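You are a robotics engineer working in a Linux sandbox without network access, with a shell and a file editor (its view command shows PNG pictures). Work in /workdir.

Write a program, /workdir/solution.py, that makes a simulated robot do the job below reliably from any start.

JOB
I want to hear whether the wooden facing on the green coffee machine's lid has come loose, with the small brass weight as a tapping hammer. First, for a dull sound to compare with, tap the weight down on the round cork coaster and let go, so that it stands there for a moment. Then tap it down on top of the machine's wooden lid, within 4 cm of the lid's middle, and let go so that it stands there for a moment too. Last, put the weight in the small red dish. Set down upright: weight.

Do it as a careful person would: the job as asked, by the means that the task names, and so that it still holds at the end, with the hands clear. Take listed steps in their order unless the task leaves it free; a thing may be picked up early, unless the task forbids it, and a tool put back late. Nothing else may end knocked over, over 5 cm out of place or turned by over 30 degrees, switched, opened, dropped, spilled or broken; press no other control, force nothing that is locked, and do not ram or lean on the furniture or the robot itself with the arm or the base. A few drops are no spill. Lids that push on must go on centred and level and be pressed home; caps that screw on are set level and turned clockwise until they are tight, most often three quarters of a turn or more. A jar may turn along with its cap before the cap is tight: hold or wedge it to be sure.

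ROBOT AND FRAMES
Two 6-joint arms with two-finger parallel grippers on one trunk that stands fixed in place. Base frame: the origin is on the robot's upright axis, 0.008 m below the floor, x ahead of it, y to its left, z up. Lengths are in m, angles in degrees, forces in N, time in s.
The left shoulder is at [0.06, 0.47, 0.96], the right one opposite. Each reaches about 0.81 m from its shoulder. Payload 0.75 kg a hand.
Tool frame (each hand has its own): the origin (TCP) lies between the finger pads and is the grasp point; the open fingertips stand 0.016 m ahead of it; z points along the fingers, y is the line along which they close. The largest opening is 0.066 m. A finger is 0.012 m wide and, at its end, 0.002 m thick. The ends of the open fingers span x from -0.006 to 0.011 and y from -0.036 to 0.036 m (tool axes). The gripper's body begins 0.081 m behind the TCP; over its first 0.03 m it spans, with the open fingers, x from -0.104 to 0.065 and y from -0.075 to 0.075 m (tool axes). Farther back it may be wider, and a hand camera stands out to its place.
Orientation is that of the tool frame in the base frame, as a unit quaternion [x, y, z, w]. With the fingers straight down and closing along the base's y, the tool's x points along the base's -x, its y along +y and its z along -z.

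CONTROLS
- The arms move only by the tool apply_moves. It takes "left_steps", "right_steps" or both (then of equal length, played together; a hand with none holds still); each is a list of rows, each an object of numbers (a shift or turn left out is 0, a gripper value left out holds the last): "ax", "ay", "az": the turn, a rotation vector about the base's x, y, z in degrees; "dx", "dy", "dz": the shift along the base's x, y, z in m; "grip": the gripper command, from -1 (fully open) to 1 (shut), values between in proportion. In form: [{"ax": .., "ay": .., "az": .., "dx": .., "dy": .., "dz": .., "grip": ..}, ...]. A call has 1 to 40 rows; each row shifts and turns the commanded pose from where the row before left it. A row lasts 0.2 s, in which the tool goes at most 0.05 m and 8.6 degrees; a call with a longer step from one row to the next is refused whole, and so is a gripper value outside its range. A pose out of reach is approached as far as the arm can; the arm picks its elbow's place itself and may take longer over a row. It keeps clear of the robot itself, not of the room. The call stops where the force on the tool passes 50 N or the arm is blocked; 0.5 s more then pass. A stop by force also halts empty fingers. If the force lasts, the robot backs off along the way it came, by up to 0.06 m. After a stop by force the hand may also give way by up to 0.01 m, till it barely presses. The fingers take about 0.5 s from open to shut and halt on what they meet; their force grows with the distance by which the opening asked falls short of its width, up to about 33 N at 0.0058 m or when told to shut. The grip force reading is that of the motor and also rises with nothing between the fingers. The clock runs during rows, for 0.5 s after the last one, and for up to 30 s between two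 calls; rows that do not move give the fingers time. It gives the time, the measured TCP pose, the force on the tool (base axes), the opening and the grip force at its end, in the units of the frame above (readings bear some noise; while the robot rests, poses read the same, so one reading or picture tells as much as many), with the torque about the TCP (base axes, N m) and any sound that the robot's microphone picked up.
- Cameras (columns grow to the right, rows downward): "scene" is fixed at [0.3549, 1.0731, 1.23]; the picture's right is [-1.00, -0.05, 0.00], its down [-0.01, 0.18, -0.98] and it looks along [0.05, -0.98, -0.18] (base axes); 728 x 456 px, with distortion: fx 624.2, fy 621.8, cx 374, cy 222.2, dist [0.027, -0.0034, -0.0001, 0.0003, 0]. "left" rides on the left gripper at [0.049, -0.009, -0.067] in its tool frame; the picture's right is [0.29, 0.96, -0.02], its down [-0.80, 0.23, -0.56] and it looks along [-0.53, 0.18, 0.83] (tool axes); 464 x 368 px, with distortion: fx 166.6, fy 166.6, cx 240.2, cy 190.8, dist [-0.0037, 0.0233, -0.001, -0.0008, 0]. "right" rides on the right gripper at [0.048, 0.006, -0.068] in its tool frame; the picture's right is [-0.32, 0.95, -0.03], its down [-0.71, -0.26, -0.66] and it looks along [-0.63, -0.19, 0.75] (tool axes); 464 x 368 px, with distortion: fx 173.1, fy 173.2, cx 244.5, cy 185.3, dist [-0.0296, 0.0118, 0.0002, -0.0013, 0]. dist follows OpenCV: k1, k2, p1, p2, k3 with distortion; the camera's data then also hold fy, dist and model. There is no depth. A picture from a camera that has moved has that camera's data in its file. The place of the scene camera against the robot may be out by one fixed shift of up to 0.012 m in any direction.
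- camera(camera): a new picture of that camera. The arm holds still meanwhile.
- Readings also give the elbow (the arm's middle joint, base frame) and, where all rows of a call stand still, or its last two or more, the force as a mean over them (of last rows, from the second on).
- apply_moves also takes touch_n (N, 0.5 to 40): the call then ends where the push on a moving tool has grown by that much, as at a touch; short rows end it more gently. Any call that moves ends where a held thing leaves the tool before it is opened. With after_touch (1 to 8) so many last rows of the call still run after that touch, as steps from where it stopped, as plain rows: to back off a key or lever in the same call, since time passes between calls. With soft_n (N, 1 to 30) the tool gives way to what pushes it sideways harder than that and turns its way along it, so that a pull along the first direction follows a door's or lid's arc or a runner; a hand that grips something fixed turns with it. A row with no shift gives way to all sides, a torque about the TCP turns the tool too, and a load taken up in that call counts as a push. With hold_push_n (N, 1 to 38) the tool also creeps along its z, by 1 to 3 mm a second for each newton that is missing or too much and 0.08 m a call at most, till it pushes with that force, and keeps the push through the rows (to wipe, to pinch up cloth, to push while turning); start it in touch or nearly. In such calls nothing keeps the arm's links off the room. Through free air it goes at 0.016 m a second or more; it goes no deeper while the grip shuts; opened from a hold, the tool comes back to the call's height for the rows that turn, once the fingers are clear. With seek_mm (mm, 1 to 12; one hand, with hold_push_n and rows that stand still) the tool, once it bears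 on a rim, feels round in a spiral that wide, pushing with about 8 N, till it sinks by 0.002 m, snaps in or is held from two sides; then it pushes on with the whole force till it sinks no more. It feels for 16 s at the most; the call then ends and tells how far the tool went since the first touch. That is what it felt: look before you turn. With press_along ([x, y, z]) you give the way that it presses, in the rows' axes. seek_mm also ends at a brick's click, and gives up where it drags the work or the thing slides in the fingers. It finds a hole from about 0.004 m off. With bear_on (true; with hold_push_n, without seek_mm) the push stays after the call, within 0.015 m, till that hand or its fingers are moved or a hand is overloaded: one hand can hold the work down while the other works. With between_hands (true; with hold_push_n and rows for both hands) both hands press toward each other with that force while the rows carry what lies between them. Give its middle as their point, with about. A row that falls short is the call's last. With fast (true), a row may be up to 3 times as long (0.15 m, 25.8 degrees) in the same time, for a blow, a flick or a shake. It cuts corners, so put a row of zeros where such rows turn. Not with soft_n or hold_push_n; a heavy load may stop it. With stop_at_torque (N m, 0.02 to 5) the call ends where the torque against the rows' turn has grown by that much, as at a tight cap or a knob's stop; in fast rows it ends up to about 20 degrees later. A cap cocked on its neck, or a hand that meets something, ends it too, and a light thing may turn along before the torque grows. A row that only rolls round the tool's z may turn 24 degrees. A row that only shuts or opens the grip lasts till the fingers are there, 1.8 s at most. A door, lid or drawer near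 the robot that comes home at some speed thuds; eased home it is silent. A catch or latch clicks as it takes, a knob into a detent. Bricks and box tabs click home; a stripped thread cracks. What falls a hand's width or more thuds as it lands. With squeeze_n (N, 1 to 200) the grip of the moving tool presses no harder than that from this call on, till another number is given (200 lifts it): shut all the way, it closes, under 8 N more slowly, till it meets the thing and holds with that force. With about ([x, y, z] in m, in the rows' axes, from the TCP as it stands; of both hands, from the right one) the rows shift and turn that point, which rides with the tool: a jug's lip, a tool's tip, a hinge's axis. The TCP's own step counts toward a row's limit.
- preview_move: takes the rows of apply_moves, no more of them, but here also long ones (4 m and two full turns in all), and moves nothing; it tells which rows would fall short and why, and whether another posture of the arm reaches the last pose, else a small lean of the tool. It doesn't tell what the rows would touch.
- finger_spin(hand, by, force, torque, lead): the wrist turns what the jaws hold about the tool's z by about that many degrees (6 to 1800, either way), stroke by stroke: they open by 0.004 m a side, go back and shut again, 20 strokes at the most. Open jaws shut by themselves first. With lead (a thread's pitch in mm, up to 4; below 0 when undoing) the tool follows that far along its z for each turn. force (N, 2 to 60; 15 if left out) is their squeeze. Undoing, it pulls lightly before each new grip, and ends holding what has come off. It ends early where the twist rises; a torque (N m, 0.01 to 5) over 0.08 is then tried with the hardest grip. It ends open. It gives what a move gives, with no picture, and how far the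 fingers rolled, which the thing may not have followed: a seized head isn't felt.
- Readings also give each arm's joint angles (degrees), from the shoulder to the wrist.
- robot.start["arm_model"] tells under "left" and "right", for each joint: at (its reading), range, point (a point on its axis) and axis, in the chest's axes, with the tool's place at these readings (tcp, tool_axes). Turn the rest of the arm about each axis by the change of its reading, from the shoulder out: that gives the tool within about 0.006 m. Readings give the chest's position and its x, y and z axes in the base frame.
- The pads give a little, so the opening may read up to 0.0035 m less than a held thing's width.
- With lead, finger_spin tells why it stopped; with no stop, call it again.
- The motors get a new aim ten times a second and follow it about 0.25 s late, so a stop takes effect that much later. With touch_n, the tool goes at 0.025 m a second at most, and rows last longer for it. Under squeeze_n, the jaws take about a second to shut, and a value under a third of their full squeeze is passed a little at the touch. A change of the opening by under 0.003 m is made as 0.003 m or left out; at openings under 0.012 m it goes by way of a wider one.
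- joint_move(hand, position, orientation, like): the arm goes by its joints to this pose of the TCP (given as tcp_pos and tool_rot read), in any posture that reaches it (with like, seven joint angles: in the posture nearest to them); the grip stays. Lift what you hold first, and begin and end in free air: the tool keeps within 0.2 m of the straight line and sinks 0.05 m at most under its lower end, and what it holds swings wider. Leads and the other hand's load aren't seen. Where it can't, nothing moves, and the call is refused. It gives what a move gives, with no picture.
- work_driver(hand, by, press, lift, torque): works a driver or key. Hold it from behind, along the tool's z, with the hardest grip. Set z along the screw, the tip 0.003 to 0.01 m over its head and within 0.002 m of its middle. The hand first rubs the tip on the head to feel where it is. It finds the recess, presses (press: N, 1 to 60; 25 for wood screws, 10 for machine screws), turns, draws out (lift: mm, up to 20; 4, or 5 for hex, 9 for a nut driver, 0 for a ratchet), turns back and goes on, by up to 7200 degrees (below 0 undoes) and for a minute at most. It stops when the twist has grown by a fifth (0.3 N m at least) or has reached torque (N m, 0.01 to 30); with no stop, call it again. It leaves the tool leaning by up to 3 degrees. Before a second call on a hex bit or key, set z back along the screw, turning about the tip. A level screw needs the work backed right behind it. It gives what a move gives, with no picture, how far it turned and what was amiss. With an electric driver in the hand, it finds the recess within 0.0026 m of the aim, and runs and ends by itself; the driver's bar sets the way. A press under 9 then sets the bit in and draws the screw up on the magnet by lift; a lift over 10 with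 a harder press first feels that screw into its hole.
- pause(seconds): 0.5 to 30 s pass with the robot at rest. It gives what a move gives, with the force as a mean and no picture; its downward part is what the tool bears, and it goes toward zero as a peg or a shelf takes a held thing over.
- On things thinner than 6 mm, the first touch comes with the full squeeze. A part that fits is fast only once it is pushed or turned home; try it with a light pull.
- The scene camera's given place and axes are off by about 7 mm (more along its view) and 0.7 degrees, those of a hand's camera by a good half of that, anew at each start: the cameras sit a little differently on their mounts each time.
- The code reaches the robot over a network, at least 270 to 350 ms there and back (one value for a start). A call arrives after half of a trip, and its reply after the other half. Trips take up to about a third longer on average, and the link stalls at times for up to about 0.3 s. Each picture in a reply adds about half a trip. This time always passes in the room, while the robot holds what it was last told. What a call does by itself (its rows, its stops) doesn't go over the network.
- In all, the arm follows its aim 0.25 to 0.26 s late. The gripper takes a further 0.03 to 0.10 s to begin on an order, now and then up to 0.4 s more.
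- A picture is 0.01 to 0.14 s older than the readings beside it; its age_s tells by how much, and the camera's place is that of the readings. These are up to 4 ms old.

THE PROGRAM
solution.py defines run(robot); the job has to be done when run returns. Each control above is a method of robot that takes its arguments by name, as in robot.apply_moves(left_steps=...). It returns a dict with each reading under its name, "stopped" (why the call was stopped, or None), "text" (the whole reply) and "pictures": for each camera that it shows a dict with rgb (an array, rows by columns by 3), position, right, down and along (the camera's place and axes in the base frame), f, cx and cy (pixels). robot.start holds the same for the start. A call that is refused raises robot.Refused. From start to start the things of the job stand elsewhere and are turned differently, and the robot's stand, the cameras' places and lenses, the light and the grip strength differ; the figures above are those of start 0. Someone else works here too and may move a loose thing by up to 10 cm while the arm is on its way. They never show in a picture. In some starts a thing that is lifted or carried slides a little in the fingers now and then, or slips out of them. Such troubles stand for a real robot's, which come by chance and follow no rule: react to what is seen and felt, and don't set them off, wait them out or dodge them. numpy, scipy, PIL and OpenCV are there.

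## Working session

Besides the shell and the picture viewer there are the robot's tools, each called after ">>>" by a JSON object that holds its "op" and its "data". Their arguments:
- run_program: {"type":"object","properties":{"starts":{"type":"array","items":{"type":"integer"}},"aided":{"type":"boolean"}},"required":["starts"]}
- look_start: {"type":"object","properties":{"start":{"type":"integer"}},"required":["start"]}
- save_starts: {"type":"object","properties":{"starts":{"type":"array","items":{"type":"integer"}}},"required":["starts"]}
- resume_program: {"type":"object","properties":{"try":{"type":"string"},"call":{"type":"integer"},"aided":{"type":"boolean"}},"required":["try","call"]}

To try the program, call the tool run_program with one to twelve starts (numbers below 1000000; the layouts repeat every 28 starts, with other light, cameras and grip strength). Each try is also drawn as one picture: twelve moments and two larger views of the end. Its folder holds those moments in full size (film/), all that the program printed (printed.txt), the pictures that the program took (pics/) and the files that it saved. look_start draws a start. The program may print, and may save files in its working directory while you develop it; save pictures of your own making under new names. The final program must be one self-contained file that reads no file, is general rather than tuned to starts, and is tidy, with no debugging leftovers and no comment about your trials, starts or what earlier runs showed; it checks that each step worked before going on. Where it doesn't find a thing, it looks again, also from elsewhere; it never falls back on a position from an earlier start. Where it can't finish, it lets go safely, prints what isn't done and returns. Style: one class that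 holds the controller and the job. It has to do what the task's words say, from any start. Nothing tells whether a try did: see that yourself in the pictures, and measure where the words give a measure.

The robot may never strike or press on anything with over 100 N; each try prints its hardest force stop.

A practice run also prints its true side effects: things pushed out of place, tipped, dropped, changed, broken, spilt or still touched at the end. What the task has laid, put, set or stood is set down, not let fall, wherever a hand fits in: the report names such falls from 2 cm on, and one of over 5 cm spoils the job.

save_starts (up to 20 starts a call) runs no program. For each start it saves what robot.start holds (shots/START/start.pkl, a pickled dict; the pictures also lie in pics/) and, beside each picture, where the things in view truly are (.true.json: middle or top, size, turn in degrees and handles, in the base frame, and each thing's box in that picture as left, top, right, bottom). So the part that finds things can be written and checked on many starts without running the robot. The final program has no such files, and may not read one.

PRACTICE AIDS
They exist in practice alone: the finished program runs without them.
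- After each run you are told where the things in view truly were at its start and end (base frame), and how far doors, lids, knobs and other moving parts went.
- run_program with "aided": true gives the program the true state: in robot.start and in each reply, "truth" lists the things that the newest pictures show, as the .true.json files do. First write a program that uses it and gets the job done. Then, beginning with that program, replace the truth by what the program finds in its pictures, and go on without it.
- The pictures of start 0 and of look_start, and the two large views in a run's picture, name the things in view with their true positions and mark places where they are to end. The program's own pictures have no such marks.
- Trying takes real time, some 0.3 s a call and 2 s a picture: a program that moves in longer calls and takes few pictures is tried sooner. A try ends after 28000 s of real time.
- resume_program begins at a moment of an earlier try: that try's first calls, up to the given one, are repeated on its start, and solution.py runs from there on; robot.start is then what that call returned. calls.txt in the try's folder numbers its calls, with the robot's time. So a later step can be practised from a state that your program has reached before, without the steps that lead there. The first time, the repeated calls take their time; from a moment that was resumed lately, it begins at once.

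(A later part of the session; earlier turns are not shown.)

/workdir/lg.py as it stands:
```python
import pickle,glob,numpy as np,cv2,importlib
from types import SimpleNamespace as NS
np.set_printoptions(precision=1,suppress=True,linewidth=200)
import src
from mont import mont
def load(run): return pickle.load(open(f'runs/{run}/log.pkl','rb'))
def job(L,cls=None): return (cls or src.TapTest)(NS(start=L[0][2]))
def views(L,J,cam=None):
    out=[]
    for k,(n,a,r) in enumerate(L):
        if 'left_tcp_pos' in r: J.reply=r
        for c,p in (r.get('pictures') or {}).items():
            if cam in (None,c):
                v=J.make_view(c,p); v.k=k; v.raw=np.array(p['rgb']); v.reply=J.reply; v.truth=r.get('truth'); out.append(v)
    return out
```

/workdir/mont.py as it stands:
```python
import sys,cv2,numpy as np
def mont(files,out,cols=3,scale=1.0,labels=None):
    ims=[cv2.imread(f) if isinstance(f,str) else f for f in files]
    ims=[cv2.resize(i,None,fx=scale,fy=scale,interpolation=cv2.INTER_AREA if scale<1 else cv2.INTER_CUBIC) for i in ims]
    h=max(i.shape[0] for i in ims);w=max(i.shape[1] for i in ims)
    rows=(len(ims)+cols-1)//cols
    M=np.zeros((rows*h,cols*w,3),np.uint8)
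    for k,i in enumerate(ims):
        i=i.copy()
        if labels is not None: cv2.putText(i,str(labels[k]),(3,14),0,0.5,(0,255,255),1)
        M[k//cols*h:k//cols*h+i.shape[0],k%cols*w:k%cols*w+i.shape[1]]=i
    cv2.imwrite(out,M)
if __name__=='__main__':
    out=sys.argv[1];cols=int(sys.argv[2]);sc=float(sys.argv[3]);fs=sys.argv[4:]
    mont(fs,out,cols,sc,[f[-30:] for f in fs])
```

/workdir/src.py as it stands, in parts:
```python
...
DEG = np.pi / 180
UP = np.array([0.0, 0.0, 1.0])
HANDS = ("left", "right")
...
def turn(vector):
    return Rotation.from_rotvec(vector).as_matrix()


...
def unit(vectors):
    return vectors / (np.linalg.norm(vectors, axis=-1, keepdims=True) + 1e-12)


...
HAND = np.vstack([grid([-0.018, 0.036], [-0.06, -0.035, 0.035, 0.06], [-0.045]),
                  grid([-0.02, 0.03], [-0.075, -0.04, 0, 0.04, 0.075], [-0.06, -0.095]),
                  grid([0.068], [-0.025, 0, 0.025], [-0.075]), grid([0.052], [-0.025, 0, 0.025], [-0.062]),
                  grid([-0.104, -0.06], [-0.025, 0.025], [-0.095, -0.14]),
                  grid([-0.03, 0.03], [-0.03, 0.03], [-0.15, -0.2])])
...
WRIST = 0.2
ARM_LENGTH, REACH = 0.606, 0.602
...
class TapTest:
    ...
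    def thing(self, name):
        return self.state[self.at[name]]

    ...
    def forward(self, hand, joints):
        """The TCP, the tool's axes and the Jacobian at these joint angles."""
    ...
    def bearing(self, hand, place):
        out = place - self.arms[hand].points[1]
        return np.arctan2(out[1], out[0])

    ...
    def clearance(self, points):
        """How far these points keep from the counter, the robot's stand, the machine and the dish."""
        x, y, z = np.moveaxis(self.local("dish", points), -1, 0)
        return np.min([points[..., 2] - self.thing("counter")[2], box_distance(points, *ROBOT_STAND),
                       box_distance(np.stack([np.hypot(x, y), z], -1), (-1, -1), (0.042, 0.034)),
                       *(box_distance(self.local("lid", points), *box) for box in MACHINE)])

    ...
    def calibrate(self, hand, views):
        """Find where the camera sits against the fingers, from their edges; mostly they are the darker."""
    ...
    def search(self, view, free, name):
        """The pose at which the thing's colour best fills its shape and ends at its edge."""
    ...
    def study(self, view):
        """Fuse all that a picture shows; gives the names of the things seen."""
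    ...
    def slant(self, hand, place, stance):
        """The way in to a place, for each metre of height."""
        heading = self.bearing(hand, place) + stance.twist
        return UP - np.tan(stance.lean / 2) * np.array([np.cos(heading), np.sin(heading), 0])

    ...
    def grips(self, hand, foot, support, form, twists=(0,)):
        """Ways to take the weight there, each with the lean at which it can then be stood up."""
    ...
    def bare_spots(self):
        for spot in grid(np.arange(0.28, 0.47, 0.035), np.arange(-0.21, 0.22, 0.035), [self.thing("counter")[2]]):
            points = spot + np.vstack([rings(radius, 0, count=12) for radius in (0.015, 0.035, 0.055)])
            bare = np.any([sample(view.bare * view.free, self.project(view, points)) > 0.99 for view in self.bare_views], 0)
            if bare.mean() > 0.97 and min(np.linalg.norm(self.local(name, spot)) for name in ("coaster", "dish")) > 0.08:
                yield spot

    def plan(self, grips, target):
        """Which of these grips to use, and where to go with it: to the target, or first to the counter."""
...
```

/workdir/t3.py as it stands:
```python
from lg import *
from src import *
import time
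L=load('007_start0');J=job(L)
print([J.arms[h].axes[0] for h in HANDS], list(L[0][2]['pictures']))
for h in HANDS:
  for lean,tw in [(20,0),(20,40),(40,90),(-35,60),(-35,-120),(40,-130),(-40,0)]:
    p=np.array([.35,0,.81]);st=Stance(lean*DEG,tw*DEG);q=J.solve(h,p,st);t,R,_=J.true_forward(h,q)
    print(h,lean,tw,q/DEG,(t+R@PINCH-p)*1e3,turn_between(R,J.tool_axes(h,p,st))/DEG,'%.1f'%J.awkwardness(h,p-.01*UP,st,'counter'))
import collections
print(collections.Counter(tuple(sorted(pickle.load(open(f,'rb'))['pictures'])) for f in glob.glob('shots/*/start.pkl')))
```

```bash
cd /workdir && cat > ed.py <<'EOF'
class Ed:
    def __init__(s,f='src.py'): s.f=f; s.s=open(f).read()
    def between(s,a,b,new):
        i=s.s.index(a);j=s.s.index(b,i) if b else len(s.s); s.s=s.s[:i]+new+s.s[j:]
    def rep(s,a,b):
        assert s.s.count(a)==1,(a,s.s.count(a)); s.s=s.s.replace(a,b)
    def save(s): open(s.f,'w').write(s.s)
EOF
python3 - <<'EOF'
from ed import Ed
e=Ed()
e.rep('''    def solve(self''','''    def posture(self, hand, wrist, axes, twisted):
        """Nominal joint angles for this place of the wrist and these tool axes."""
        arm = self.arms[hand]
        out = wrist - arm.points[1]
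        rise, fold = np.arcsin(unit(out)[2]), np.arccos(min(np.linalg.norm(out), REACH) / ARM_LENGTH)
        joints = np.array([self.bearing(hand, wrist) * arm.axes[0, 2], np.pi / 2 - CRANK - rise - fold, CRANK + 2 * fold, 0, 0, 0])
        _, straight, jacobian = self.forward(hand, joints)
        rest = straight.T @ axes
        roll = np.arctan2(rest[1, 2], rest[0, 2]) if twisted else 0.0
        rest = turn(-roll * UP) @ rest
        signs = np.sign((jacobian[3:, 3:] * straight[:, [2, 1, 2]]).sum(0))
        joints[3:] = signs * [roll, np.arctan2(rest[0, 2], rest[2, 2]), np.arctan2(rest[1, 0], rest[1, 1])]
        return joints

    def solve(self''')
e.rep('''np.array([-self.bearing(hand, place), 0.2, 1.6, 0, max(1.3 - stance.lean, 0.6), stance.twist])''','''self.posture(hand, place - axes @ (point + WRIST * UP), axes, stance.twist)''')
e.between("        arm = tcp - WRIST","        return ((max(0, stretch",'''        wrist = tcp - WRIST * axes[:, 2]
        stretch = np.linalg.norm(wrist - self.arms[hand].points[1])
        if stretch > REACH or (support == "dish" and abs(stance.lean) > 27 * DEG):
            return np.inf
        roll, bend, spin = np.abs(self.posture(hand, wrist, axes, stance.twist)[3:]) / DEG
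        way = np.array([0, 0.04, 0.08])[:, None, None] * self.slant(hand, foot, stance)
        room = self.clearance(tcp + HAND @ axes.T + way)
        if room < 0.003 or roll > 100 or spin > 160 or bend > 112 or (stance.twist and bend < 22):
            return np.inf
''')
e.rep("ARM_LENGTH, REACH = 0.606, 0.602\n","ARM_LENGTH, REACH = 0.606, 0.602\nCRANK = 11.3 * DEG  # the elbow's reading with the arm straight\n")
e.rep("for lean in np.arange(16, 51, 4) * DEG if abs(twist) < 135 * DEG]","for lean in np.arange(16, 51, 4) * DEG]")
e.save()
EOF
python3 t3.py; cat src.py devtail.py > solution.py
cat > t4.py <<'EOF'
from lg import *
from src import *
import time
for run in ['007_start0','007_start4','007_start7']:
    L=load(run);J=job(L);V=[v for v in views(L,J) if v.k>0]
    J.study(V[0])
    for h,S in (('right',V[1:3]),('left',V[3:5])):
        J.calibrate(h,S)
        for v in S: t=time.time();print(J.study(v),J.support,J.form,'%.2f'%(time.time()-t));J.bare_views.append(v)
    J.reply=L[0][2]
    print(len(list(J.bare_spots())))
    for form,yaw in [('weight',0)]+[('lying weight',y) for y in range(0,360,60)]:
        J.form=form;J.state[J.at['weight'][3]]=yaw*DEG;t=time.time()
        G=[g for h in HANDS for g in J.grips(h,J.thing('weight')[:3],'counter',form,range(-90,91,30))]
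        try: g,goal=J.plan(G,'lid');print(form,yaw,len(G),goal,g.hand,'%.1f'%g.cost,np.r_[g.stance,g.upright]/DEG,'%.2f s'%(time.time()-t))
        except Unfinished as x: print(form,yaw,len(G),x)
EOF
python3 t4.py
```

```text
[array([ 0.,  0., -1.]), array([0., 0., 1.])] ['scene', 'right', 'left']
left 20 0 [58.3 37.1 84.5  0.  38.5 -0.1] [ 0.  0. -0.] [ 0. -0.  0.] 0.0
left 20 40 [ 63.3  40.2  78.7 -18.8  48.3  56. ] [ 0. -0.  0.] [ 0. -0.  0.] 6.7
left 40 90 [ 71.7  57.4  52.1 -39.   83.3 112.6] [ 0.  0. -0.] [-0.  0.  0.] 8.4
left -35 60 [ 61.1  33.1  97.4 159.3 -19.8 376.6] [-1.9  0.3 -1.2] [  -0.1   10.2 -118.4] inf
left -35 -120 [ 70.4  43.2  79.  -42.4  54.2 -83.5] [-0.  0. -0.] [0. 0. 0.] 10.3
left 40 -130 [ 51.7  53.3  54.9  15.6 449.1 223.5] [-20.3  41.5  -4.5] [ 0.9 16.9 -2.4] inf
left -40 0 [ 58.3 104.8  19.    0.  514.8  -0. ] [-122.5  198.6 -117.3] [-49.9 -30.8  -0. ] inf
right 20 0 [58.4 37.1 84.5 -0.1 38.5  0.2] [-0.  0. -0.] [0.  0.  0.1] 0.0
right 20 40 [ 53.3  40.2  78.6  18.8  48.4 -56. ] [0. 0. 0.] [0. 0. 0.] 6.7
right 40 90 [  45.    57.4   52.2   39.    83.3 -112.7] [-0.  0. -0.] [-0. -0.  0.] 8.4
right -35 60 [  55.6   33.1   97.4 -159.6  -19.8 -376.4] [ 0.6 -1.8 -1.2] [  -9.    -4.7 -118.3] inf
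right -35 -120 [46.2 43.2 79.  42.4 54.2 83.4] [-0. -0. -0.] [-0. -0.  0.] 9.5
right 40 -130 [  64.9   53.4   54.8  -15.6  449.2 -223.6] [-27.9 -36.6  -4.5] [-15.4  -6.8  -2.3] inf
right -40 0 [ 58.3 104.9  19.   -0.1 514.8  -0.2] [-122.4 -198.6 -117.3] [ 49.9 -30.8  -0.1] inf
Counter({('left', 'right', 'scene'): 40})
{'lid', 'coaster', 'dish', 'weight'} counter weight 0.69
{'lid', 'dish', 'weight'} counter weight 0.36
{'lid', 'coaster', 'dish', 'weight'} counter weight 0.42
{'lid', 'coaster', 'dish', 'weight'} counter weight 0.42
38
weight 0 131 lid right 8.7 [ 40. -60.  40.] 0.13 s
lying weight 0 0 no hand can take the weight to the lid
lying weight 60 11 counter left 27.1 [-44.  109.7  46. ] 0.76 s
lying weight 120 6 counter left 22.8 [ 40.  -0. -40.] 0.28 s
lying weight 180 28 counter right 20.5 [-36.  125.7  48. ] 1.07 s
lying weight 240 3 counter right 19.2 [ 48.   0. -40.] 0.17 s
lying weight 300 0 no hand can take the weight to the lid
{'lid', 'coaster', 'dish', 'weight'} counter lying weight 0.87
{'lid', 'dish'} counter lying weight 0.28
{'lid', 'coaster', 'dish', 'weight'} counter lying weight 0.46
{'lid', 'coaster', 'dish', 'weight'} counter lying weight 0.43
39
weight 0 390 lid left 1.0 [36.  0. 36.] 0.16 s
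lying weight 0 14 counter left 30.2 [  32. -118.  -40.] 0.27 s
lying weight 60 18 counter left 20.5 [ 44. -58. -40.] 1.02 s
lying weight 120 19 counter left 13.5 [ 44.   0. -40.] 0.24 s
lying weight 180 28 counter left 20.7 [ 44.  62. -40.] 0.27 s
lying weight 240 19 counter left 24.8 [-28. -58.  48.] 1.00 s
lying weight 300 18 counter right 20.6 [ -36.  -121.9   48. ] 1.08 s
{'lid', 'coaster', 'dish', 'weight'} counter weight 0.83
{'lid', 'dish', 'weight'} counter lying weight 0.35
{'lid', 'dish', 'weight'} counter lying weight 0.38
{'lid', 'coaster', 'dish', 'weight'} counter lying weight 0.39
27
weight 0 333 lid right 1.6 [40.  0. 40.] 0.15 s
lying weight 0 3 counter right 54.5 [ 16.  119.8 -40. ] 0.18 s
lying weight 60 11 counter left 28.3 [-32.  117.9  48. ] 0.27 s
lying weight 120 7 counter right 40.5 [-16.   59.8  48. ] 0.63 s
lying weight 180 32 counter right 19.4 [ 44.  -60.2 -40. ] 0.22 s
lying weight 240 21 counter right 12.4 [ 44.  -0. -40.] 0.20 s
lying weight 300 14 counter right 26.0 [ 40.   59.8 -40. ] 0.65 s
```

```bash
cd /workdir && python3 - <<'EOF'
from ed import Ed
e=Ed()
e.rep('''        size = 2 * (half + slip) + 1
''','''        if half < 17:
            found.form = self.form if self.form == "lying weight" else standing
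            return
        size = 2 * (half + slip) + 1
''')
e.save()
EOF
cat src.py devtail.py > solution.py; python3 t4.py | grep "^{"
cat > brief.py <<'EOF'
import sys,glob,re,numpy as np
for f in sorted(glob.glob(f'runs/{sys.argv[1]}*/notes.txt')):
    print('==',f);L=open(f).read().split('\n');lastheld=None
    for i,l in enumerate(L):
        nx=L[i+1] if i+1<len(L) else ''
        if 'PLAN' in l:
            if 'weight [' in l and len(l.split('[')[1].split(']')[0].split())>1: print(re.sub(r' k [\d.]+','',l)[:150])
        elif '!!' in l or not l.startswith('#'): l and print(l[:200])
        elif (' pinch ' in l and ' pinch ' not in nx) or (' down ' in l and ' down ' not in nx): print('   ',l[:120])
        m=re.search(r'held\[([^\]]*)\] tilt(\d+) w([\d.]+)',l)
        if m:
            v=np.array(m.group(1).split(),float)
            if int(m.group(2))>6 or (lastheld is not None and np.abs(v-lastheld).max()>2.5): print('    SLID?',l.split()[0],m.group(0))
            lastheld=v
        elif ' pinch ' in l: lastheld=None
EOF
```

```text
{'coaster', 'weight', 'lid', 'dish'} counter weight 0.68
{'weight', 'lid', 'dish'} counter weight 0.30
{'coaster', 'weight', 'lid', 'dish'} counter weight 0.36
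{'coaster', 'weight', 'lid', 'dish'} counter weight 0.36
{'coaster', 'weight', 'lid', 'dish'} counter weight 0.92
{'lid', 'dish'} counter weight 0.24
{'coaster', 'weight', 'lid', 'dish'} counter weight 0.38
{'coaster', 'weight', 'lid', 'dish'} counter weight 0.36
{'coaster', 'weight', 'lid', 'dish'} counter weight 0.62
{'weight', 'lid', 'dish'} counter lying weight 0.32
{'weight', 'lid', 'dish'} counter lying weight 0.35
{'coaster', 'weight', 'lid', 'dish'} counter lying weight 0.39
```

>>> {"op": "run_program", "data": {"starts": [1,2,3,4,5,6], "aided": true}}

```text
start 1: the program crashed; ended at 327 s after 185 calls; force stops 0; side effects: weight was dropped, not set down; picture: runs/008_start1/film.png
truly, at the start (base frame, m): hundred gram weight middle [0.299, 0.144, 0.804], turned 23.0 degrees; cork coaster middle [0.28, -0.012, 0.791], turned 100.0 degrees; coffee machine middle [0.568, -0.049, 0.901], turned -96.0 degrees; garlic dish middle [0.389, 0.128, 0.804], turned 178.0 degrees; capsule lid middle [0.504, -0.042, 1.017], turned to -0.0 degrees (shut 0.0, open 85.0); pantry door latch bolt middle [0.255, -0.795, 0.979], slid to -0.0 (shut 0.0, open 0.012); kettle lid middle [0.528, -0.22, 0.994], turned to -0.0 degrees (shut 0.0, open 82.0); pantry door handle middle [0.322, -0.828, 0.98], turned to -0.0 degrees (shut 0.0, open 38.0); coffee machine power button middle [0.61, -0.025, 1.017], slid to -0.0 (shut 0.0, open 0.003); sealed box of medium roast capsules middle [0.674, 0.167, 0.993], turned -89.0 degrees; coffee machine espresso button middle [0.607, -0.054, 1.017], slid to -0.0 (shut 0.0, open 0.003); coffee machine lungo button middle [0.604, -0.082, 1.017], slid to -0.0 (shut 0.0, open 0.003)
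truly, at the end (base frame, m): hundred gram weight middle [0.523, -0.092, 0.82], turned -70.0 degrees; cork coaster middle [0.28, -0.012, 0.791], turned 100.0 degrees; coffee machine middle [0.578, -0.07, 0.901], turned -87.0 degrees; garlic dish middle [0.389, 0.128, 0.804], turned 178.0 degrees; pantry door latch bolt middle [0.255, -0.795, 0.979], slid to -0.0 (shut 0.0, open 0.012); kettle lid middle [0.528, -0.22, 0.994], turned to -0.0 degrees (shut 0.0, open 82.0); pantry door handle middle [0.322, -0.828, 0.98], turned to -0.0 degrees (shut 0.0, open 38.0)
truly, parts that move: capsule lid turns from 0 (shut) to 85 (open) degrees: -0 at the start, -0 to -0 on the way, -0 at the end; pantry door latch bolt slides from 0 (shut) to 12 (open) mm: -0 at the start, -0 to -0 on the way, -0 at the end; kettle lid turns from 0 (shut) to 82 (open) degrees: -0 at the start, -0 to -0 on the way, -0 at the end; pantry door handle turns from 0 (shut) to 38 (open) degrees: -0 at the start, -0 to -0 on the way, -0 at the end; coffee machine power button slides from 0 (shut) to 3 (open) mm: -0 at the start, -0 to -0 on the way, -0 at the end; coffee machine espresso button slides from 0 (shut) to 3 (open) mm: -0 at the start, -0 to -0 on the way, -0 at the end; coffee machine lungo button slides from 0 (shut) to 3 (open) mm: -0 at the start, -0 to -0 on the way, -0 at the end; tap spout turns from 0 (shut) to 60 (open) degrees: 0 at the start, 0 to 0 on the way, 0 at the end
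Set down and let go: coaster.
Set down and let go: lid.
The weight slipped out of the fingers.
Not done: dish (the weight is not to be seen).
Traceback (most recent call last):
  File "solution.py", line 1029, in run
    pickle.dump(Dev.snaps, open("snaps.pkl", "wb"))
    ~~~~~~~~~~~^^^^^^^^^^^^^^^^^^^^^^^^^^^^^^^^^^^^
_pickle.PicklingError: Can't pickle <class '<run_path>.Stance'>: import of module '<run_path>' failed

start 2: the program crashed; ended at 334 s after 193 calls; force stops 0; side effects: none; picture: runs/008_start2/film.png
truly, at the start (base frame, m): hundred gram weight middle [0.3, 0.116, 0.8], turned -163.0 degrees; cork coaster middle [0.288, -0.093, 0.788], turned 79.0 degrees; coffee machine middle [0.619, -0.046, 0.899], turned -97.0 degrees; garlic dish middle [0.538, 0.11, 0.801], turned 143.0 degrees; pantry door latch bolt middle [0.299, -0.798, 0.978], slid to -0.0 (shut 0.0, open 0.012); capsule lid middle [0.554, -0.039, 1.016], turned to -0.0 degrees (shut 0.0, open 85.0); pantry door handle middle [0.366, -0.831, 0.979], turned to -0.0 degrees (shut 0.0, open 38.0); kettle lid middle [0.578, -0.219, 0.993], turned to -0.0 degrees (shut 0.0, open 82.0); dishwasher programme dial middle [0.232, 0.166, 0.729], turned to 0.0 degrees (shut 0.0, open 120.0)
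truly, at the end (base frame, m): hundred gram weight middle [0.541, 0.109, 0.807], turned -155.0 degrees; cork coaster middle [0.29, -0.095, 0.788], turned 80.0 degrees; coffee machine middle [0.619, -0.046, 0.899], turned -97.0 degrees; garlic dish middle [0.538, 0.111, 0.801], turned 143.0 degrees; pantry door latch bolt middle [0.299, -0.798, 0.978], slid to -0.0 (shut 0.0, open 0.012); pantry door handle middle [0.366, -0.831, 0.979], turned to -0.0 degrees (shut 0.0, open 38.0); kettle lid middle [0.578, -0.219, 0.993], turned to -0.0 degrees (shut 0.0, open 82.0)
truly, parts that move: pantry door latch bolt slides from 0 (shut) to 12 (open) mm: -0 at the start, -0 to -0 on the way, -0 at the end; capsule lid turns from 0 (shut) to 85 (open) degrees: -0 at the start, -0 to -0 on the way, -0 at the end; pantry door handle turns from 0 (shut) to 38 (open) degrees: -0 at the start, -0 to -0 on the way, -0 at the end; kettle lid turns from 0 (shut) to 82 (open) degrees: -0 at the start, -0 to -0 on the way, -0 at the end; dishwasher programme dial turns from 0 (shut) to 120 (open) degrees: 0 at the start, 0 to 0 on the way, 0 at the end; kettle switch turns from 0 (shut) to 14 (open) degrees: 0 at the start, 0 to 0 on the way, 0 at the end; coffee machine lungo button slides from 0 (shut) to 3 (open) mm: -0 at the start, -0 to -0 on the way, -0 at the end; coffee machine espresso button slides from 0 (shut) to 3 (open) mm: -0 at the start, -0 to -0 on the way, -0 at the end
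Set down and let go: coaster.
Set down and let go: lid.
Set down and let go: dish.
Traceback (most recent call last):
  File "solution.py", line 1029, in run
    pickle.dump(Dev.snaps, open("snaps.pkl", "wb"))
    ~~~~~~~~~~~^^^^^^^^^^^^^^^^^^^^^^^^^^^^^^^^^^^^
_pickle.PicklingError: Can't pickle <class '<run_path>.Stance'>: import of module '<run_path>' failed

start 3: the program crashed; ended at 292 s after 172 calls; force stops 0; side effects: none; picture: runs/008_start3/film.png
truly, at the start (base frame, m): hundred gram weight middle [0.353, 0.023, 0.835], turned -72.0 degrees; cork coaster middle [0.403, -0.143, 0.821], turned -101.0 degrees; coffee machine middle [0.622, -0.053, 0.938], turned -96.0 degrees; garlic dish middle [0.439, 0.121, 0.835], turned -85.0 degrees; kettle lid middle [0.58, -0.233, 1.036], turned to -0.0 degrees (shut 0.0, open 82.0); pantry door latch bolt middle [0.295, -0.842, 1.02], slid to -0.0 (shut 0.0, open 0.013); pantry door handle middle [0.366, -0.876, 1.021], turned to -0.0 degrees (shut 0.0, open 38.0)
truly, at the end (base frame, m): hundred gram weight middle [0.439, 0.12, 0.841], turned -48.0 degrees; cork coaster middle [0.403, -0.143, 0.821], turned -101.0 degrees; coffee machine middle [0.622, -0.053, 0.938], turned -96.0 degrees; garlic dish middle [0.438, 0.121, 0.835], turned -85.0 degrees; kettle lid middle [0.58, -0.233, 1.036], turned to -0.0 degrees (shut 0.0, open 82.0); pantry door latch bolt middle [0.295, -0.842, 1.02], slid to -0.0 (shut 0.0, open 0.013); pantry door handle middle [0.366, -0.876, 1.021], turned to -0.0 degrees (shut 0.0, open 38.0)
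truly, parts that move: kettle lid turns from 0 (shut) to 82 (open) degrees: -0 at the start, -0 to -0 on the way, -0 at the end; pantry door latch bolt slides from 0 (shut) to 13 (open) mm: -0 at the start, -0 to -0 on the way, -0 at the end; pantry door handle turns from 0 (shut) to 38 (open) degrees: -0 at the start, -0 to -0 on the way, -0 at the end; capsule lid turns from 0 (shut) to 85 (open) degrees: -0 at the start, -0 to -0 on the way, -0 at the end; kettle switch turns from 0 (shut) to 14 (open) degrees: 0 at the start, 0 to 0 on the way, 0 at the end; coffee machine lungo button slides from 0 (shut) to 3 (open) mm: -0 at the start, -0 to -0 on the way, -0 at the end; coffee machine espresso button slides from 0 (shut) to 3 (open) mm: -0 at the start, -0 to -0 on the way, -0 at the end; coffee machine power button slides from 0 (shut) to 3 (open) mm: -0 at the start, -0 to -0 on the way, -0 at the end
Set down and let go: coaster.
Set down and let go: lid.
Set down and let go: dish.
Traceback (most recent call last):
  File "solution.py", line 1029, in run
    pickle.dump(Dev.snaps, open("snaps.pkl", "wb"))
    ~~~~~~~~~~~^^^^^^^^^^^^^^^^^^^^^^^^^^^^^^^^^^^^
_pickle.PicklingError: Can't pickle <class '<run_path>.Stance'>: import of module '<run_path>' failed

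start 4: the program crashed; ended at 315 s after 195 calls; force stops 0; side effects: none; picture: runs/008_start4/film.png
truly, at the start (base frame, m): hundred gram weight middle [0.307, -0.006, 0.805], turned -163.0 degrees; cork coaster middle [0.342, -0.11, 0.792], turned -128.0 degrees; coffee machine middle [0.615, 0.028, 0.903], turned -94.0 degrees; garlic dish middle [0.525, 0.214, 0.805], turned 87.0 degrees; pantry door latch bolt middle [0.337, -0.741, 0.983], slid to -0.0 (shut 0.0, open 0.012); capsule lid middle [0.55, 0.032, 1.021], turned to -0.0 degrees (shut 0.0, open 85.0); pantry door handle middle [0.406, -0.771, 0.983], turned to -0.0 degrees (shut 0.0, open 38.0); coffee machine power button middle [0.657, 0.054, 1.02], slid to -0.0 (shut 0.0, open 0.003); coffee machine espresso button middle [0.655, 0.025, 1.02], slid to -0.0 (shut 0.0, open 0.003); coffee machine lungo button middle [0.653, -0.004, 1.02], slid to -0.0 (shut 0.0, open 0.003)
truly, at the end (base frame, m): hundred gram weight middle [0.527, 0.212, 0.811], turned -132.0 degrees; cork coaster middle [0.342, -0.11, 0.792], turned -128.0 degrees; coffee machine middle [0.615, 0.028, 0.903], turned -94.0 degrees; garlic dish middle [0.525, 0.214, 0.805], turned 87.0 degrees; pantry door latch bolt middle [0.337, -0.741, 0.983], slid to -0.0 (shut 0.0, open 0.012); pantry door handle middle [0.406, -0.771, 0.983], turned to -0.0 degrees (shut 0.0, open 38.0)
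truly, parts that move: pantry door latch bolt slides from 0 (shut) to 12 (open) mm: -0 at the start, -0 to -0 on the way, -0 at the end; capsule lid turns from 0 (shut) to 85 (open) degrees: -0 at the start, -0 to -0 on the way, -0 at the end; pantry door handle turns from 0 (shut) to 38 (open) degrees: -0 at the start, -0 to -0 on the way, -0 at the end; coffee machine power button slides from 0 (shut) to 3 (open) mm: -0 at the start, -0 to -0 on the way, -0 at the end; coffee machine espresso button slides from 0 (shut) to 3 (open) mm: -0 at the start, -0 to -0 on the way, -0 at the end; coffee machine lungo button slides from 0 (shut) to 3 (open) mm: -0 at the start, -0 to -0 on the way, -0 at the end; kettle lid turns from 0 (shut) to 82 (open) degrees: -0 at the start, -0 to -0 on the way, -0 at the end; kettle switch turns from 0 (shut) to 14 (open) degrees: 0 at the start, 0 to 0 on the way, 0 at the end
The weight slipped out of the fingers.
Set down and let go: coaster.
Set down and let go: lid.
Set down and let go: dish.
Traceback (most recent call last):
  File "solution.py", line 1029, in run
    pickle.dump(Dev.snaps, open("snaps.pkl", "wb"))
    ~~~~~~~~~~~^^^^^^^^^^^^^^^^^^^^^^^^^^^^^^^^^^^^
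_pickle.PicklingError: Can't pickle <class '<run_path>.Stance'>: import of module '<run_path>' failed

start 5: the program ran to its end; ended at 68 s after 35 calls; force stops 0; side effects: none; picture: runs/008_start5/film.png
truly, at the start (base frame, m): hundred gram weight middle [0.416, 0.065, 0.791], turned -160.0 degrees; cork coaster middle [0.405, -0.053, 0.778], turned -82.0 degrees; coffee machine middle [0.638, -0.044, 0.889], turned -102.0 degrees; garlic dish middle [0.38, 0.175, 0.792], turned 158.0 degrees; capsule lid middle [0.575, -0.03, 1.006], turned to -0.0 degrees (shut 0.0, open 85.0); kettle lid middle [0.581, -0.211, 0.982], turned to -0.0 degrees (shut 0.0, open 82.0); coffee machine lungo button middle [0.671, -0.08, 1.005], slid to -0.0 (shut 0.0, open 0.003); coffee machine espresso button middle [0.676, -0.052, 1.005], slid to -0.0 (shut 0.0, open 0.003); kettle switch middle [0.522, -0.133, 0.811], turned to 0.0 degrees (shut 0.0, open 14.0); coffee machine power button middle [0.682, -0.024, 1.005], slid to -0.0 (shut 0.0, open 0.003); dishwasher start button middle [0.277, 0.155, 0.722], slid to -0.0 (shut 0.0, open 0.003); dishwasher programme dial middle [0.274, 0.201, 0.72], turned to 0.0 degrees (shut 0.0, open 120.0)
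truly, at the end (base frame, m): hundred gram weight middle [0.472, 0.099, 0.791], turned -162.0 degrees; cork coaster middle [0.405, -0.053, 0.778], turned -82.0 degrees; coffee machine middle [0.638, -0.044, 0.889], turned -102.0 degrees; garlic dish middle [0.38, 0.175, 0.792], turned 158.0 degrees; pantry door latch bolt middle [0.253, -0.759, 0.968], slid to -0.0 (shut 0.0, open 0.012); pantry door handle middle [0.317, -0.798, 0.968], turned to -0.0 degrees (shut 0.0, open 38.0); kettle lid middle [0.581, -0.211, 0.982], turned to -0.0 degrees (shut 0.0, open 82.0)
truly, parts that move: capsule lid turns from 0 (shut) to 85 (open) degrees: -0 at the start, -0 to -0 on the way, -0 at the end; kettle lid turns from 0 (shut) to 82 (open) degrees: -0 at the start, -0 to -0 on the way, -0 at the end; coffee machine lungo button slides from 0 (shut) to 3 (open) mm: -0 at the start, -0 to -0 on the way, -0 at the end; coffee machine espresso button slides from 0 (shut) to 3 (open) mm: -0 at the start, -0 to -0 on the way, -0 at the end; kettle switch turns from 0 (shut) to 14 (open) degrees: 0 at the start, 0 to 0 on the way, 0 at the end; coffee machine power button slides from 0 (shut) to 3 (open) mm: -0 at the start, -0 to -0 on the way, -0 at the end; dishwasher start button slides from 0 (shut) to 3 (open) mm: -0 at the start, -0 to -0 on the way, -0 at the end; dishwasher programme dial turns from 0 (shut) to 120 (open) degrees: 0 at the start, 0 to 0 on the way, 0 at the end
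Not done: coaster, lid, dish (no hand can take the weight to the coaster).

start 6: the program crashed; ended at 295 s after 176 calls; force stops 0; side effects: none; picture: runs/008_start6/film.png
truly, at the start (base frame, m): hundred gram weight middle [0.295, 0.127, 0.812], turned 71.0 degrees; cork coaster middle [0.297, -0.12, 0.799], turned -169.0 degrees; coffee machine middle [0.6, -0.075, 0.912], turned -104.0 degrees; garlic dish middle [0.527, 0.189, 0.813], turned -60.0 degrees; kettle lid middle [0.536, -0.243, 1.006], turned to -0.0 degrees (shut 0.0, open 82.0); capsule lid middle [0.537, -0.059, 1.03], turned to -0.0 degrees (shut 0.0, open 85.0); pantry door handle middle [0.245, -0.829, 0.992], turned to -0.0 degrees (shut 0.0, open 38.0); glass kettle middle [0.519, -0.217, 0.912], turned 125.0 degrees
truly, at the end (base frame, m): hundred gram weight middle [0.524, 0.189, 0.818], turned 98.0 degrees; cork coaster middle [0.298, -0.12, 0.799], turned -169.0 degrees; coffee machine middle [0.6, -0.075, 0.912], turned -104.0 degrees; garlic dish middle [0.524, 0.189, 0.813], turned -60.0 degrees; kettle lid middle [0.536, -0.243, 1.006], turned to -0.0 degrees (shut 0.0, open 82.0); pantry door handle middle [0.245, -0.829, 0.992], turned to -0.0 degrees (shut 0.0, open 38.0)
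truly, parts that move: kettle lid turns from 0 (shut) to 82 (open) degrees: -0 at the start, -0 to -0 on the way, -0 at the end; capsule lid turns from 0 (shut) to 85 (open) degrees: -0 at the start, -0 to -0 on the way, -0 at the end; pantry door handle turns from 0 (shut) to 38 (open) degrees: -0 at the start, -0 to -0 on the way, -0 at the end; coffee machine lungo button slides from 0 (shut) to 3 (open) mm: -0 at the start, -0 to -0 on the way, -0 at the end; kettle switch turns from 0 (shut) to 14 (open) degrees: 0 at the start, 0 to 0 on the way, 0 at the end; coffee machine espresso button slides from 0 (shut) to 3 (open) mm: -0 at the start, -0 to -0 on the way, -0 at the end; coffee machine power button slides from 0 (shut) to 3 (open) mm: -0 at the start, -0 to -0 on the way, -0 at the end; pantry light switch turns from -5 (shut) to 5 (open) degrees: -5 at the start, -5 to -5 on the way, -5 at the end
Set down and let go: coaster.
Set down and let go: lid.
Set down and let go: dish.
Traceback (most recent call last):
  File "solution.py", line 1029, in run
    pickle.dump(Dev.snaps, open("snaps.pkl", "wb"))
    ~~~~~~~~~~~^^^^^^^^^^^^^^^^^^^^^^^^^^^^^^^^^^^^
_pickle.PicklingError: Can't pickle <class '<run_path>.Stance'>: import of module '<run_path>' failed
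```

```bash
cd /workdir; python3 brief.py 008
```

```text
== runs/008_start1/notes.txt
#25 PLAN coaster left cost 0.1 [18.  0. 18.] counter weight [281.9 -16.  788. ] t 44.2 ([0.299, 0.144, 0.804], 0.788, 0)
    #36 pinch [-0.9  1.2 -1.1] F [-5.1, 5.6, 5.2] 0.066 ([0.299, 0.144, 0.804], 0.788, 0)
    #53 down [ 0.8 -2.5  0.5] F [-0.3, -2.9, 10.2] 0.0214 ([0.281, -0.014, 0.809], 0.794, 0)
#59 PLAN lid right cost 0.7 [24.  0. 24.] coaster weight [ 491.5  -47.5 1024.4] t 99.8 ([0.281, -0.014, 0.809], 0.794, 0)
    #73 pinch [-0.5 -1.1  0.4] F [0.2, -0.9, 3.5] 0.066 ([0.281, -0.014, 0.809], 0.794, 0)
    SLID? #79 held[ 2.3  0.5 -1.4] tilt20 w0.0211
    SLID? #80 held[ 2.4  0.7 -1.4] tilt20 w0.0211
#81 apply_moves t=144.6 !! ['right hand out of reach, approached as far as the arm can: row 8 (row 8: joint 5 at its end (1 is at the shoulder); short by 0.012 m and 4.0 degrees)']
#82 apply_moves t=145.7 !! ['right hand out of reach, approached as far as the arm can: row 1 (row 1: joint 5 at its end (1 is at the shoulder); short by 0.013 m and 0.0 degrees)']
#84 apply_moves t=148.3 !! ['right hand out of reach, approached as far as the arm can: row 3 (row 3: joint 5 at its end (1 is at the shoulder); short by 0.009 m and 1.0 degrees)']
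#85 apply_moves t=149.3 !! ['right hand out of reach, approached as far as the arm can: row 1 (row 1: joint 5 at its end (1 is at the shoulder); short by 0.013 m and 0.0 degrees)']
    SLID? #87 held[ 4.2  0.  -0.7] tilt43 w0.0214
#89 apply_moves t=154.1 !! ['right hand out of reach, approached as far as the arm can: row 3 (row 3: joint 5 at its end (1 is at the shoulder); short by 0.03 m and 0.0 degrees)']
#90 apply_moves t=155.1 !! ['right hand out of reach, approached as far as the arm can: row 1 (row 1: joint 5 at its end (1 is at the shoulder); short by 0.012 m and 0.0 degrees)']
    SLID? #92 held[ 4.3  0.2 -0.2] tilt45 w0.0214
    SLID? #100 held[ 3.6 -0.5 -0.1] tilt20 w0.0214
    #124 down [-0.5 -0.3  0.8] F [6.5, 8.0, 8.6] 0.0214 ([0.505, -0.075, 1.036], 1.021, 1)
#130 PLAN dish right cost 0.9 [26.  0. 26.] lid weight [388.  124.9 793.4] t 224.4 ([0.505, -0.075, 1.036], 1.021, 0)
    #142 pinch [0.5 0.9 1.1] F [3.2, 2.8, 6.5] 0.066 ([0.505, -0.075, 1.036], 1.021, 0)
#145 apply_moves t=251.4 !! ['heard: thud', 'stopped in row 8 (right hand): the held thing left the tool; the commanded pose is now the measured one']
#146 apply_moves t=252.9 !! ['right hand out of reach, approached as far as the arm can: row 3 (row 3: the arm is stretched; short by 0.016 m and 0.0 degrees)']
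== runs/008_start2/notes.txt
#25 PLAN coaster left cost 0.0 [22.  0. 22.] counter weight [ 287.5 -105.6  789.1] t 43.3 ([0.3, 0.116, 0.8], 0.785, 0)
    #36 pinch [-0.9  0.9 -0.4] F [-5.0, 7.3, 5.1] 0.066 ([0.3, 0.116, 0.8], 0.785, 0)
    #52 down [ 0.9 -0.8  0.7] F [-3.3, 9.9, 6.3] 0.0216 ([0.29, -0.094, 0.806], 0.79, 1)
#58 PLAN lid right cost 3.6 [32.  0. 32.] coaster weight [ 544.6  -46.6 1018.9] t 97.3 ([0.29, -0.096, 0.806], 0.79, 0)
    #74 pinch [-0.9  1.6  1.1] F [9.2, 11.3, -9.6] 0.066 ([0.29, -0.096, 0.806], 0.79, 0)
#77 PLAN lid right cost 4.3 [34.  0. 34.] coaster weight [ 547.4  -43.5 1018.6] t 135.0 ([0.29, -0.096, 0.806], 0.79, 0)
    #89 pinch [-1.3 -1.1 -0.4] F [4.2, 8.6, -6.5] 0.066 ([0.29, -0.096, 0.806], 0.79, 0)
    SLID? #95 held[-2.2  8.3  4.3] tilt8 w0.0216
    #110 down [ 0.4  0.3 -1.8] F [2.7, 3.3, 5.7] 0.0213 ([0.544, -0.039, 1.036], 1.02, 2)
#116 PLAN counter right cost 7.1 [34.  0. 34.] lid weight [315.    0.  783.6] t 197.4 ([0.545, -0.038, 1.036], 1.02, 0)
    #128 pinch [-0.1  0.1  1.4] F [23.8, 21.3, 9.1] 0.066 ([0.545, -0.038, 1.036], 1.02, 0)
    #145 down [1.8 2.3 1. ] F [-0.8, -2.4, 7.1] 0.0216 ([0.318, 0.007, 0.8], 0.785, 1)
#151 PLAN dish left cost 0.3 [22.  0. 22.] counter weight [542.6 109.5 789.9] t 254.9 ([0.318, 0.009, 0.8], 0.785, 0)
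    #165 pinch [-0.2  0.1  0.8] F [1.6, -3.8, -5.4] 0.0655 ([0.318, 0.009, 0.8], 0.785, 0)
    #185 down [ 3.  -1.5 -0.8] F [14.2, -9.5, 7.9] 0.0216 ([0.54, 0.11, 0.807], 0.791, 1)
== runs/008_start3/notes.txt
#24 PLAN coaster right cost 0.3 [22.  0. 22.] counter weight [ 408.9 -142.2  829.1] t 40.2 ([0.353, 0.023, 0.835], 0.818, 0)
    #36 pinch [ 0.9  0.2 -1.4] F [-8.9, -17.5, 1.7] 0.066 ([0.353, 0.023, 0.835], 0.818, 0)
    #54 down [ 1.1  2.  -1.1] F [-3.2, -1.1, 10.5] 0.0224 ([0.405, -0.141, 0.841], 0.824, 1)
#60 PLAN lid right cost 1.8 [40.  0. 40.] coaster weight [ 548.9  -42.9 1064.9] t 102.7 ([0.405, -0.141, 0.84], 0.824, 0)
    #70 pinch [-0.4 -0.9 -0.2] F [-2.7, -2.8, 3.5] 0.066 ([0.405, -0.141, 0.84], 0.824, 0)
    SLID? #76 held[-1.6  0.6 -2. ] tilt10 w0.0224
    SLID? #78 held[-2.   1.1  0.9] tilt1 w0.0224
    #92 down [-1.6 -1.4  0.1] F [-14.5, -11.7, -6.6] 0.0224 ([0.543, -0.047, 1.081], 1.064, 1)
#98 PLAN counter right cost 8.1 [38.  0. 38.] lid weight [280.   35.  819.5] t 162.1 ([0.542, -0.048, 1.08], 1.064, 0)
    #110 pinch [-1.  -0.3  0.6] F [6.4, 7.9, 9.5] 0.066 ([0.542, -0.048, 1.08], 1.064, 0)
    #130 down [0.4 3.3 1. ] F [-1.1, -1.8, 6.6] 0.0224 ([0.28, 0.071, 0.835], 0.818, 1)
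#136 PLAN dish left cost 0.5 [18.  0. 18.] counter weight [438.5 121.2 825.4] t 224.6 ([0.28, 0.071, 0.835], 0.818, 0)
    #148 pinch [ 1.1 -0.7 -1.1] F [-5.4, 8.7, 4.4] 0.066 ([0.28, 0.071, 0.835], 0.818, 0)
    #164 down [ 1.1 -0.7  1.5] F [5.3, -5.4, 11.9] 0.0224 ([0.439, 0.12, 0.841], 0.825, 0)
== runs/008_start4/notes.txt
#25 PLAN coaster left cost 0.0 [22.  0. 22.] counter weight [345.4 -99.7 801.5] t 43.7 ([0.307, -0.006, 0.805], 0.789, 0)
    #36 pinch [-0.4  0.7 -0.9] F [-7.1, 14.2, 3.8] 0.066 ([0.307, -0.006, 0.805], 0.789, 0)
#39 apply_moves t=68.3 !! ['stopped in row 6 (left hand): the held thing left the tool; the commanded pose is now the measured one']
#47 PLAN coaster left cost 0.0 [22.  0. 22.] counter weight [ 346.6 -108.4  797.1] t 80.5 ([0.304, -0.003, 0.805], 0.789, 0)
    #58 pinch [ 0.1  0.2 -0. ] F [-3.0, 8.2, 4.0] 0.0659 ([0.304, -0.003, 0.805], 0.789, 0)
    #74 down [ 0.5 -1.5  2.7] F [4.8, -10.3, 10.0] 0.0215 ([0.343, -0.111, 0.81], 0.795, 0)
#80 PLAN lid left cost 1.1 [36.  0. 36.] coaster weight [ 546.4   35.1 1025.6] t 130.7 ([0.343, -0.11, 0.81], 0.795, 0)
    #92 pinch [ 1.   0.9 -0.3] F [6.5, -13.4, -3.1] 0.066 ([0.343, -0.11, 0.81], 0.795, 0)
    #114 down [0.7 0.4 1.7] F [-17.1, 16.8, -5.4] 0.0215 ([0.543, 0.033, 1.04], 1.024, 1)
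#120 PLAN counter left cost 7.0 [36.  0. 36.] lid weight [315.  35. 789.] t 192.3 ([0.543, 0.034, 1.04], 1.024, 0)
    #134 pinch [ 1.1  1.1 -0.5] F [-22.0, 20.4, -11.4] 0.066 ([0.543, 0.034, 1.04], 1.024, 0)
    #153 down [ 0.5 -3.4  1.2] F [3.5, -4.8, 10.2] 0.0215 ([0.308, 0.029, 0.805], 0.789, 1)
#159 PLAN dish left cost 0.0 [20.  0. 20.] counter weight [524.  217.6 793.9] t 254.1 ([0.308, 0.029, 0.805], 0.789, 0)
    #169 pinch [ 0.3 -0.6  1.4] F [-6.2, 13.4, 2.4] 0.0655 ([0.308, 0.029, 0.805], 0.789, 0)
    #187 down [ 2.4 -2.2  2.7] F [3.2, -2.5, 8.3] 0.0215 ([0.525, 0.213, 0.811], 0.795, 1)
== runs/008_start5/notes.txt
#25 PLAN coaster left cost 0.3 [18.  0. 18.] counter weight [406.6 -54.8 776.9] t 44.3 ([0.416, 0.065, 0.791], 0.776, 0)
== runs/008_start6/notes.txt
#24 PLAN coaster left cost 0.0 [22.  0. 22.] counter weight [ 298.6 -122.7  800.4] t 40.2 ([0.295, 0.127, 0.812], 0.796, 0)
    #35 pinch [ 0.1  0.2 -0.7] F [-9.2, 9.6, 4.9] 0.0661 ([0.295, 0.127, 0.812], 0.796, 0)
    #50 down [ 1.1 -2.6 -0.3] F [2.4, -7.5, 11.7] 0.0217 ([0.298, -0.122, 0.818], 0.802, 1)
#56 PLAN lid right cost 0.8 [32.  0. 32.] coaster weight [ 531.8  -57.  1030.4] t 90.2 ([0.298, -0.122, 0.818], 0.802, 0)
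    #72 pinch [-0.3  0.  -0.9] F [7.0, 10.7, -10.9] 0.0661 ([0.299, -0.122, 0.818], 0.802, 0)
    #93 down [-1.2  0.1  0.3] F [-19.8, -16.4, -7.7] 0.0217 ([0.526, -0.058, 1.05], 1.034, 2)
#99 PLAN counter right cost 6.8 [30.  0. 30.] lid weight [315.    0.  795.3] t 163.7 ([0.527, -0.059, 1.05], 1.034, 0)
    #110 pinch [-0.   0.2 -1.5] F [4.3, 5.2, 8.0] 0.0658 ([0.527, -0.059, 1.05], 1.034, 0)
    #129 down [2.2 2.7 0.3] F [1.5, -0.7, 7.0] 0.0217 ([0.316, 0.002, 0.812], 0.796, 1)
#135 PLAN dish left cost 0.3 [22.  0. 22.] counter weight [527.7 187.6 801.6] t 221.6 ([0.317, 0.005, 0.812], 0.796, 0)
    #148 pinch [-0.2  1.5  0.8] F [3.2, -5.8, -0.3] 0.0658 ([0.317, 0.005, 0.812], 0.796, 0)
    #168 down [ 1.4 -0.6 -1. ] F [3.1, -2.2, 12.6] 0.0217 ([0.526, 0.189, 0.819], 0.803, 0)
```

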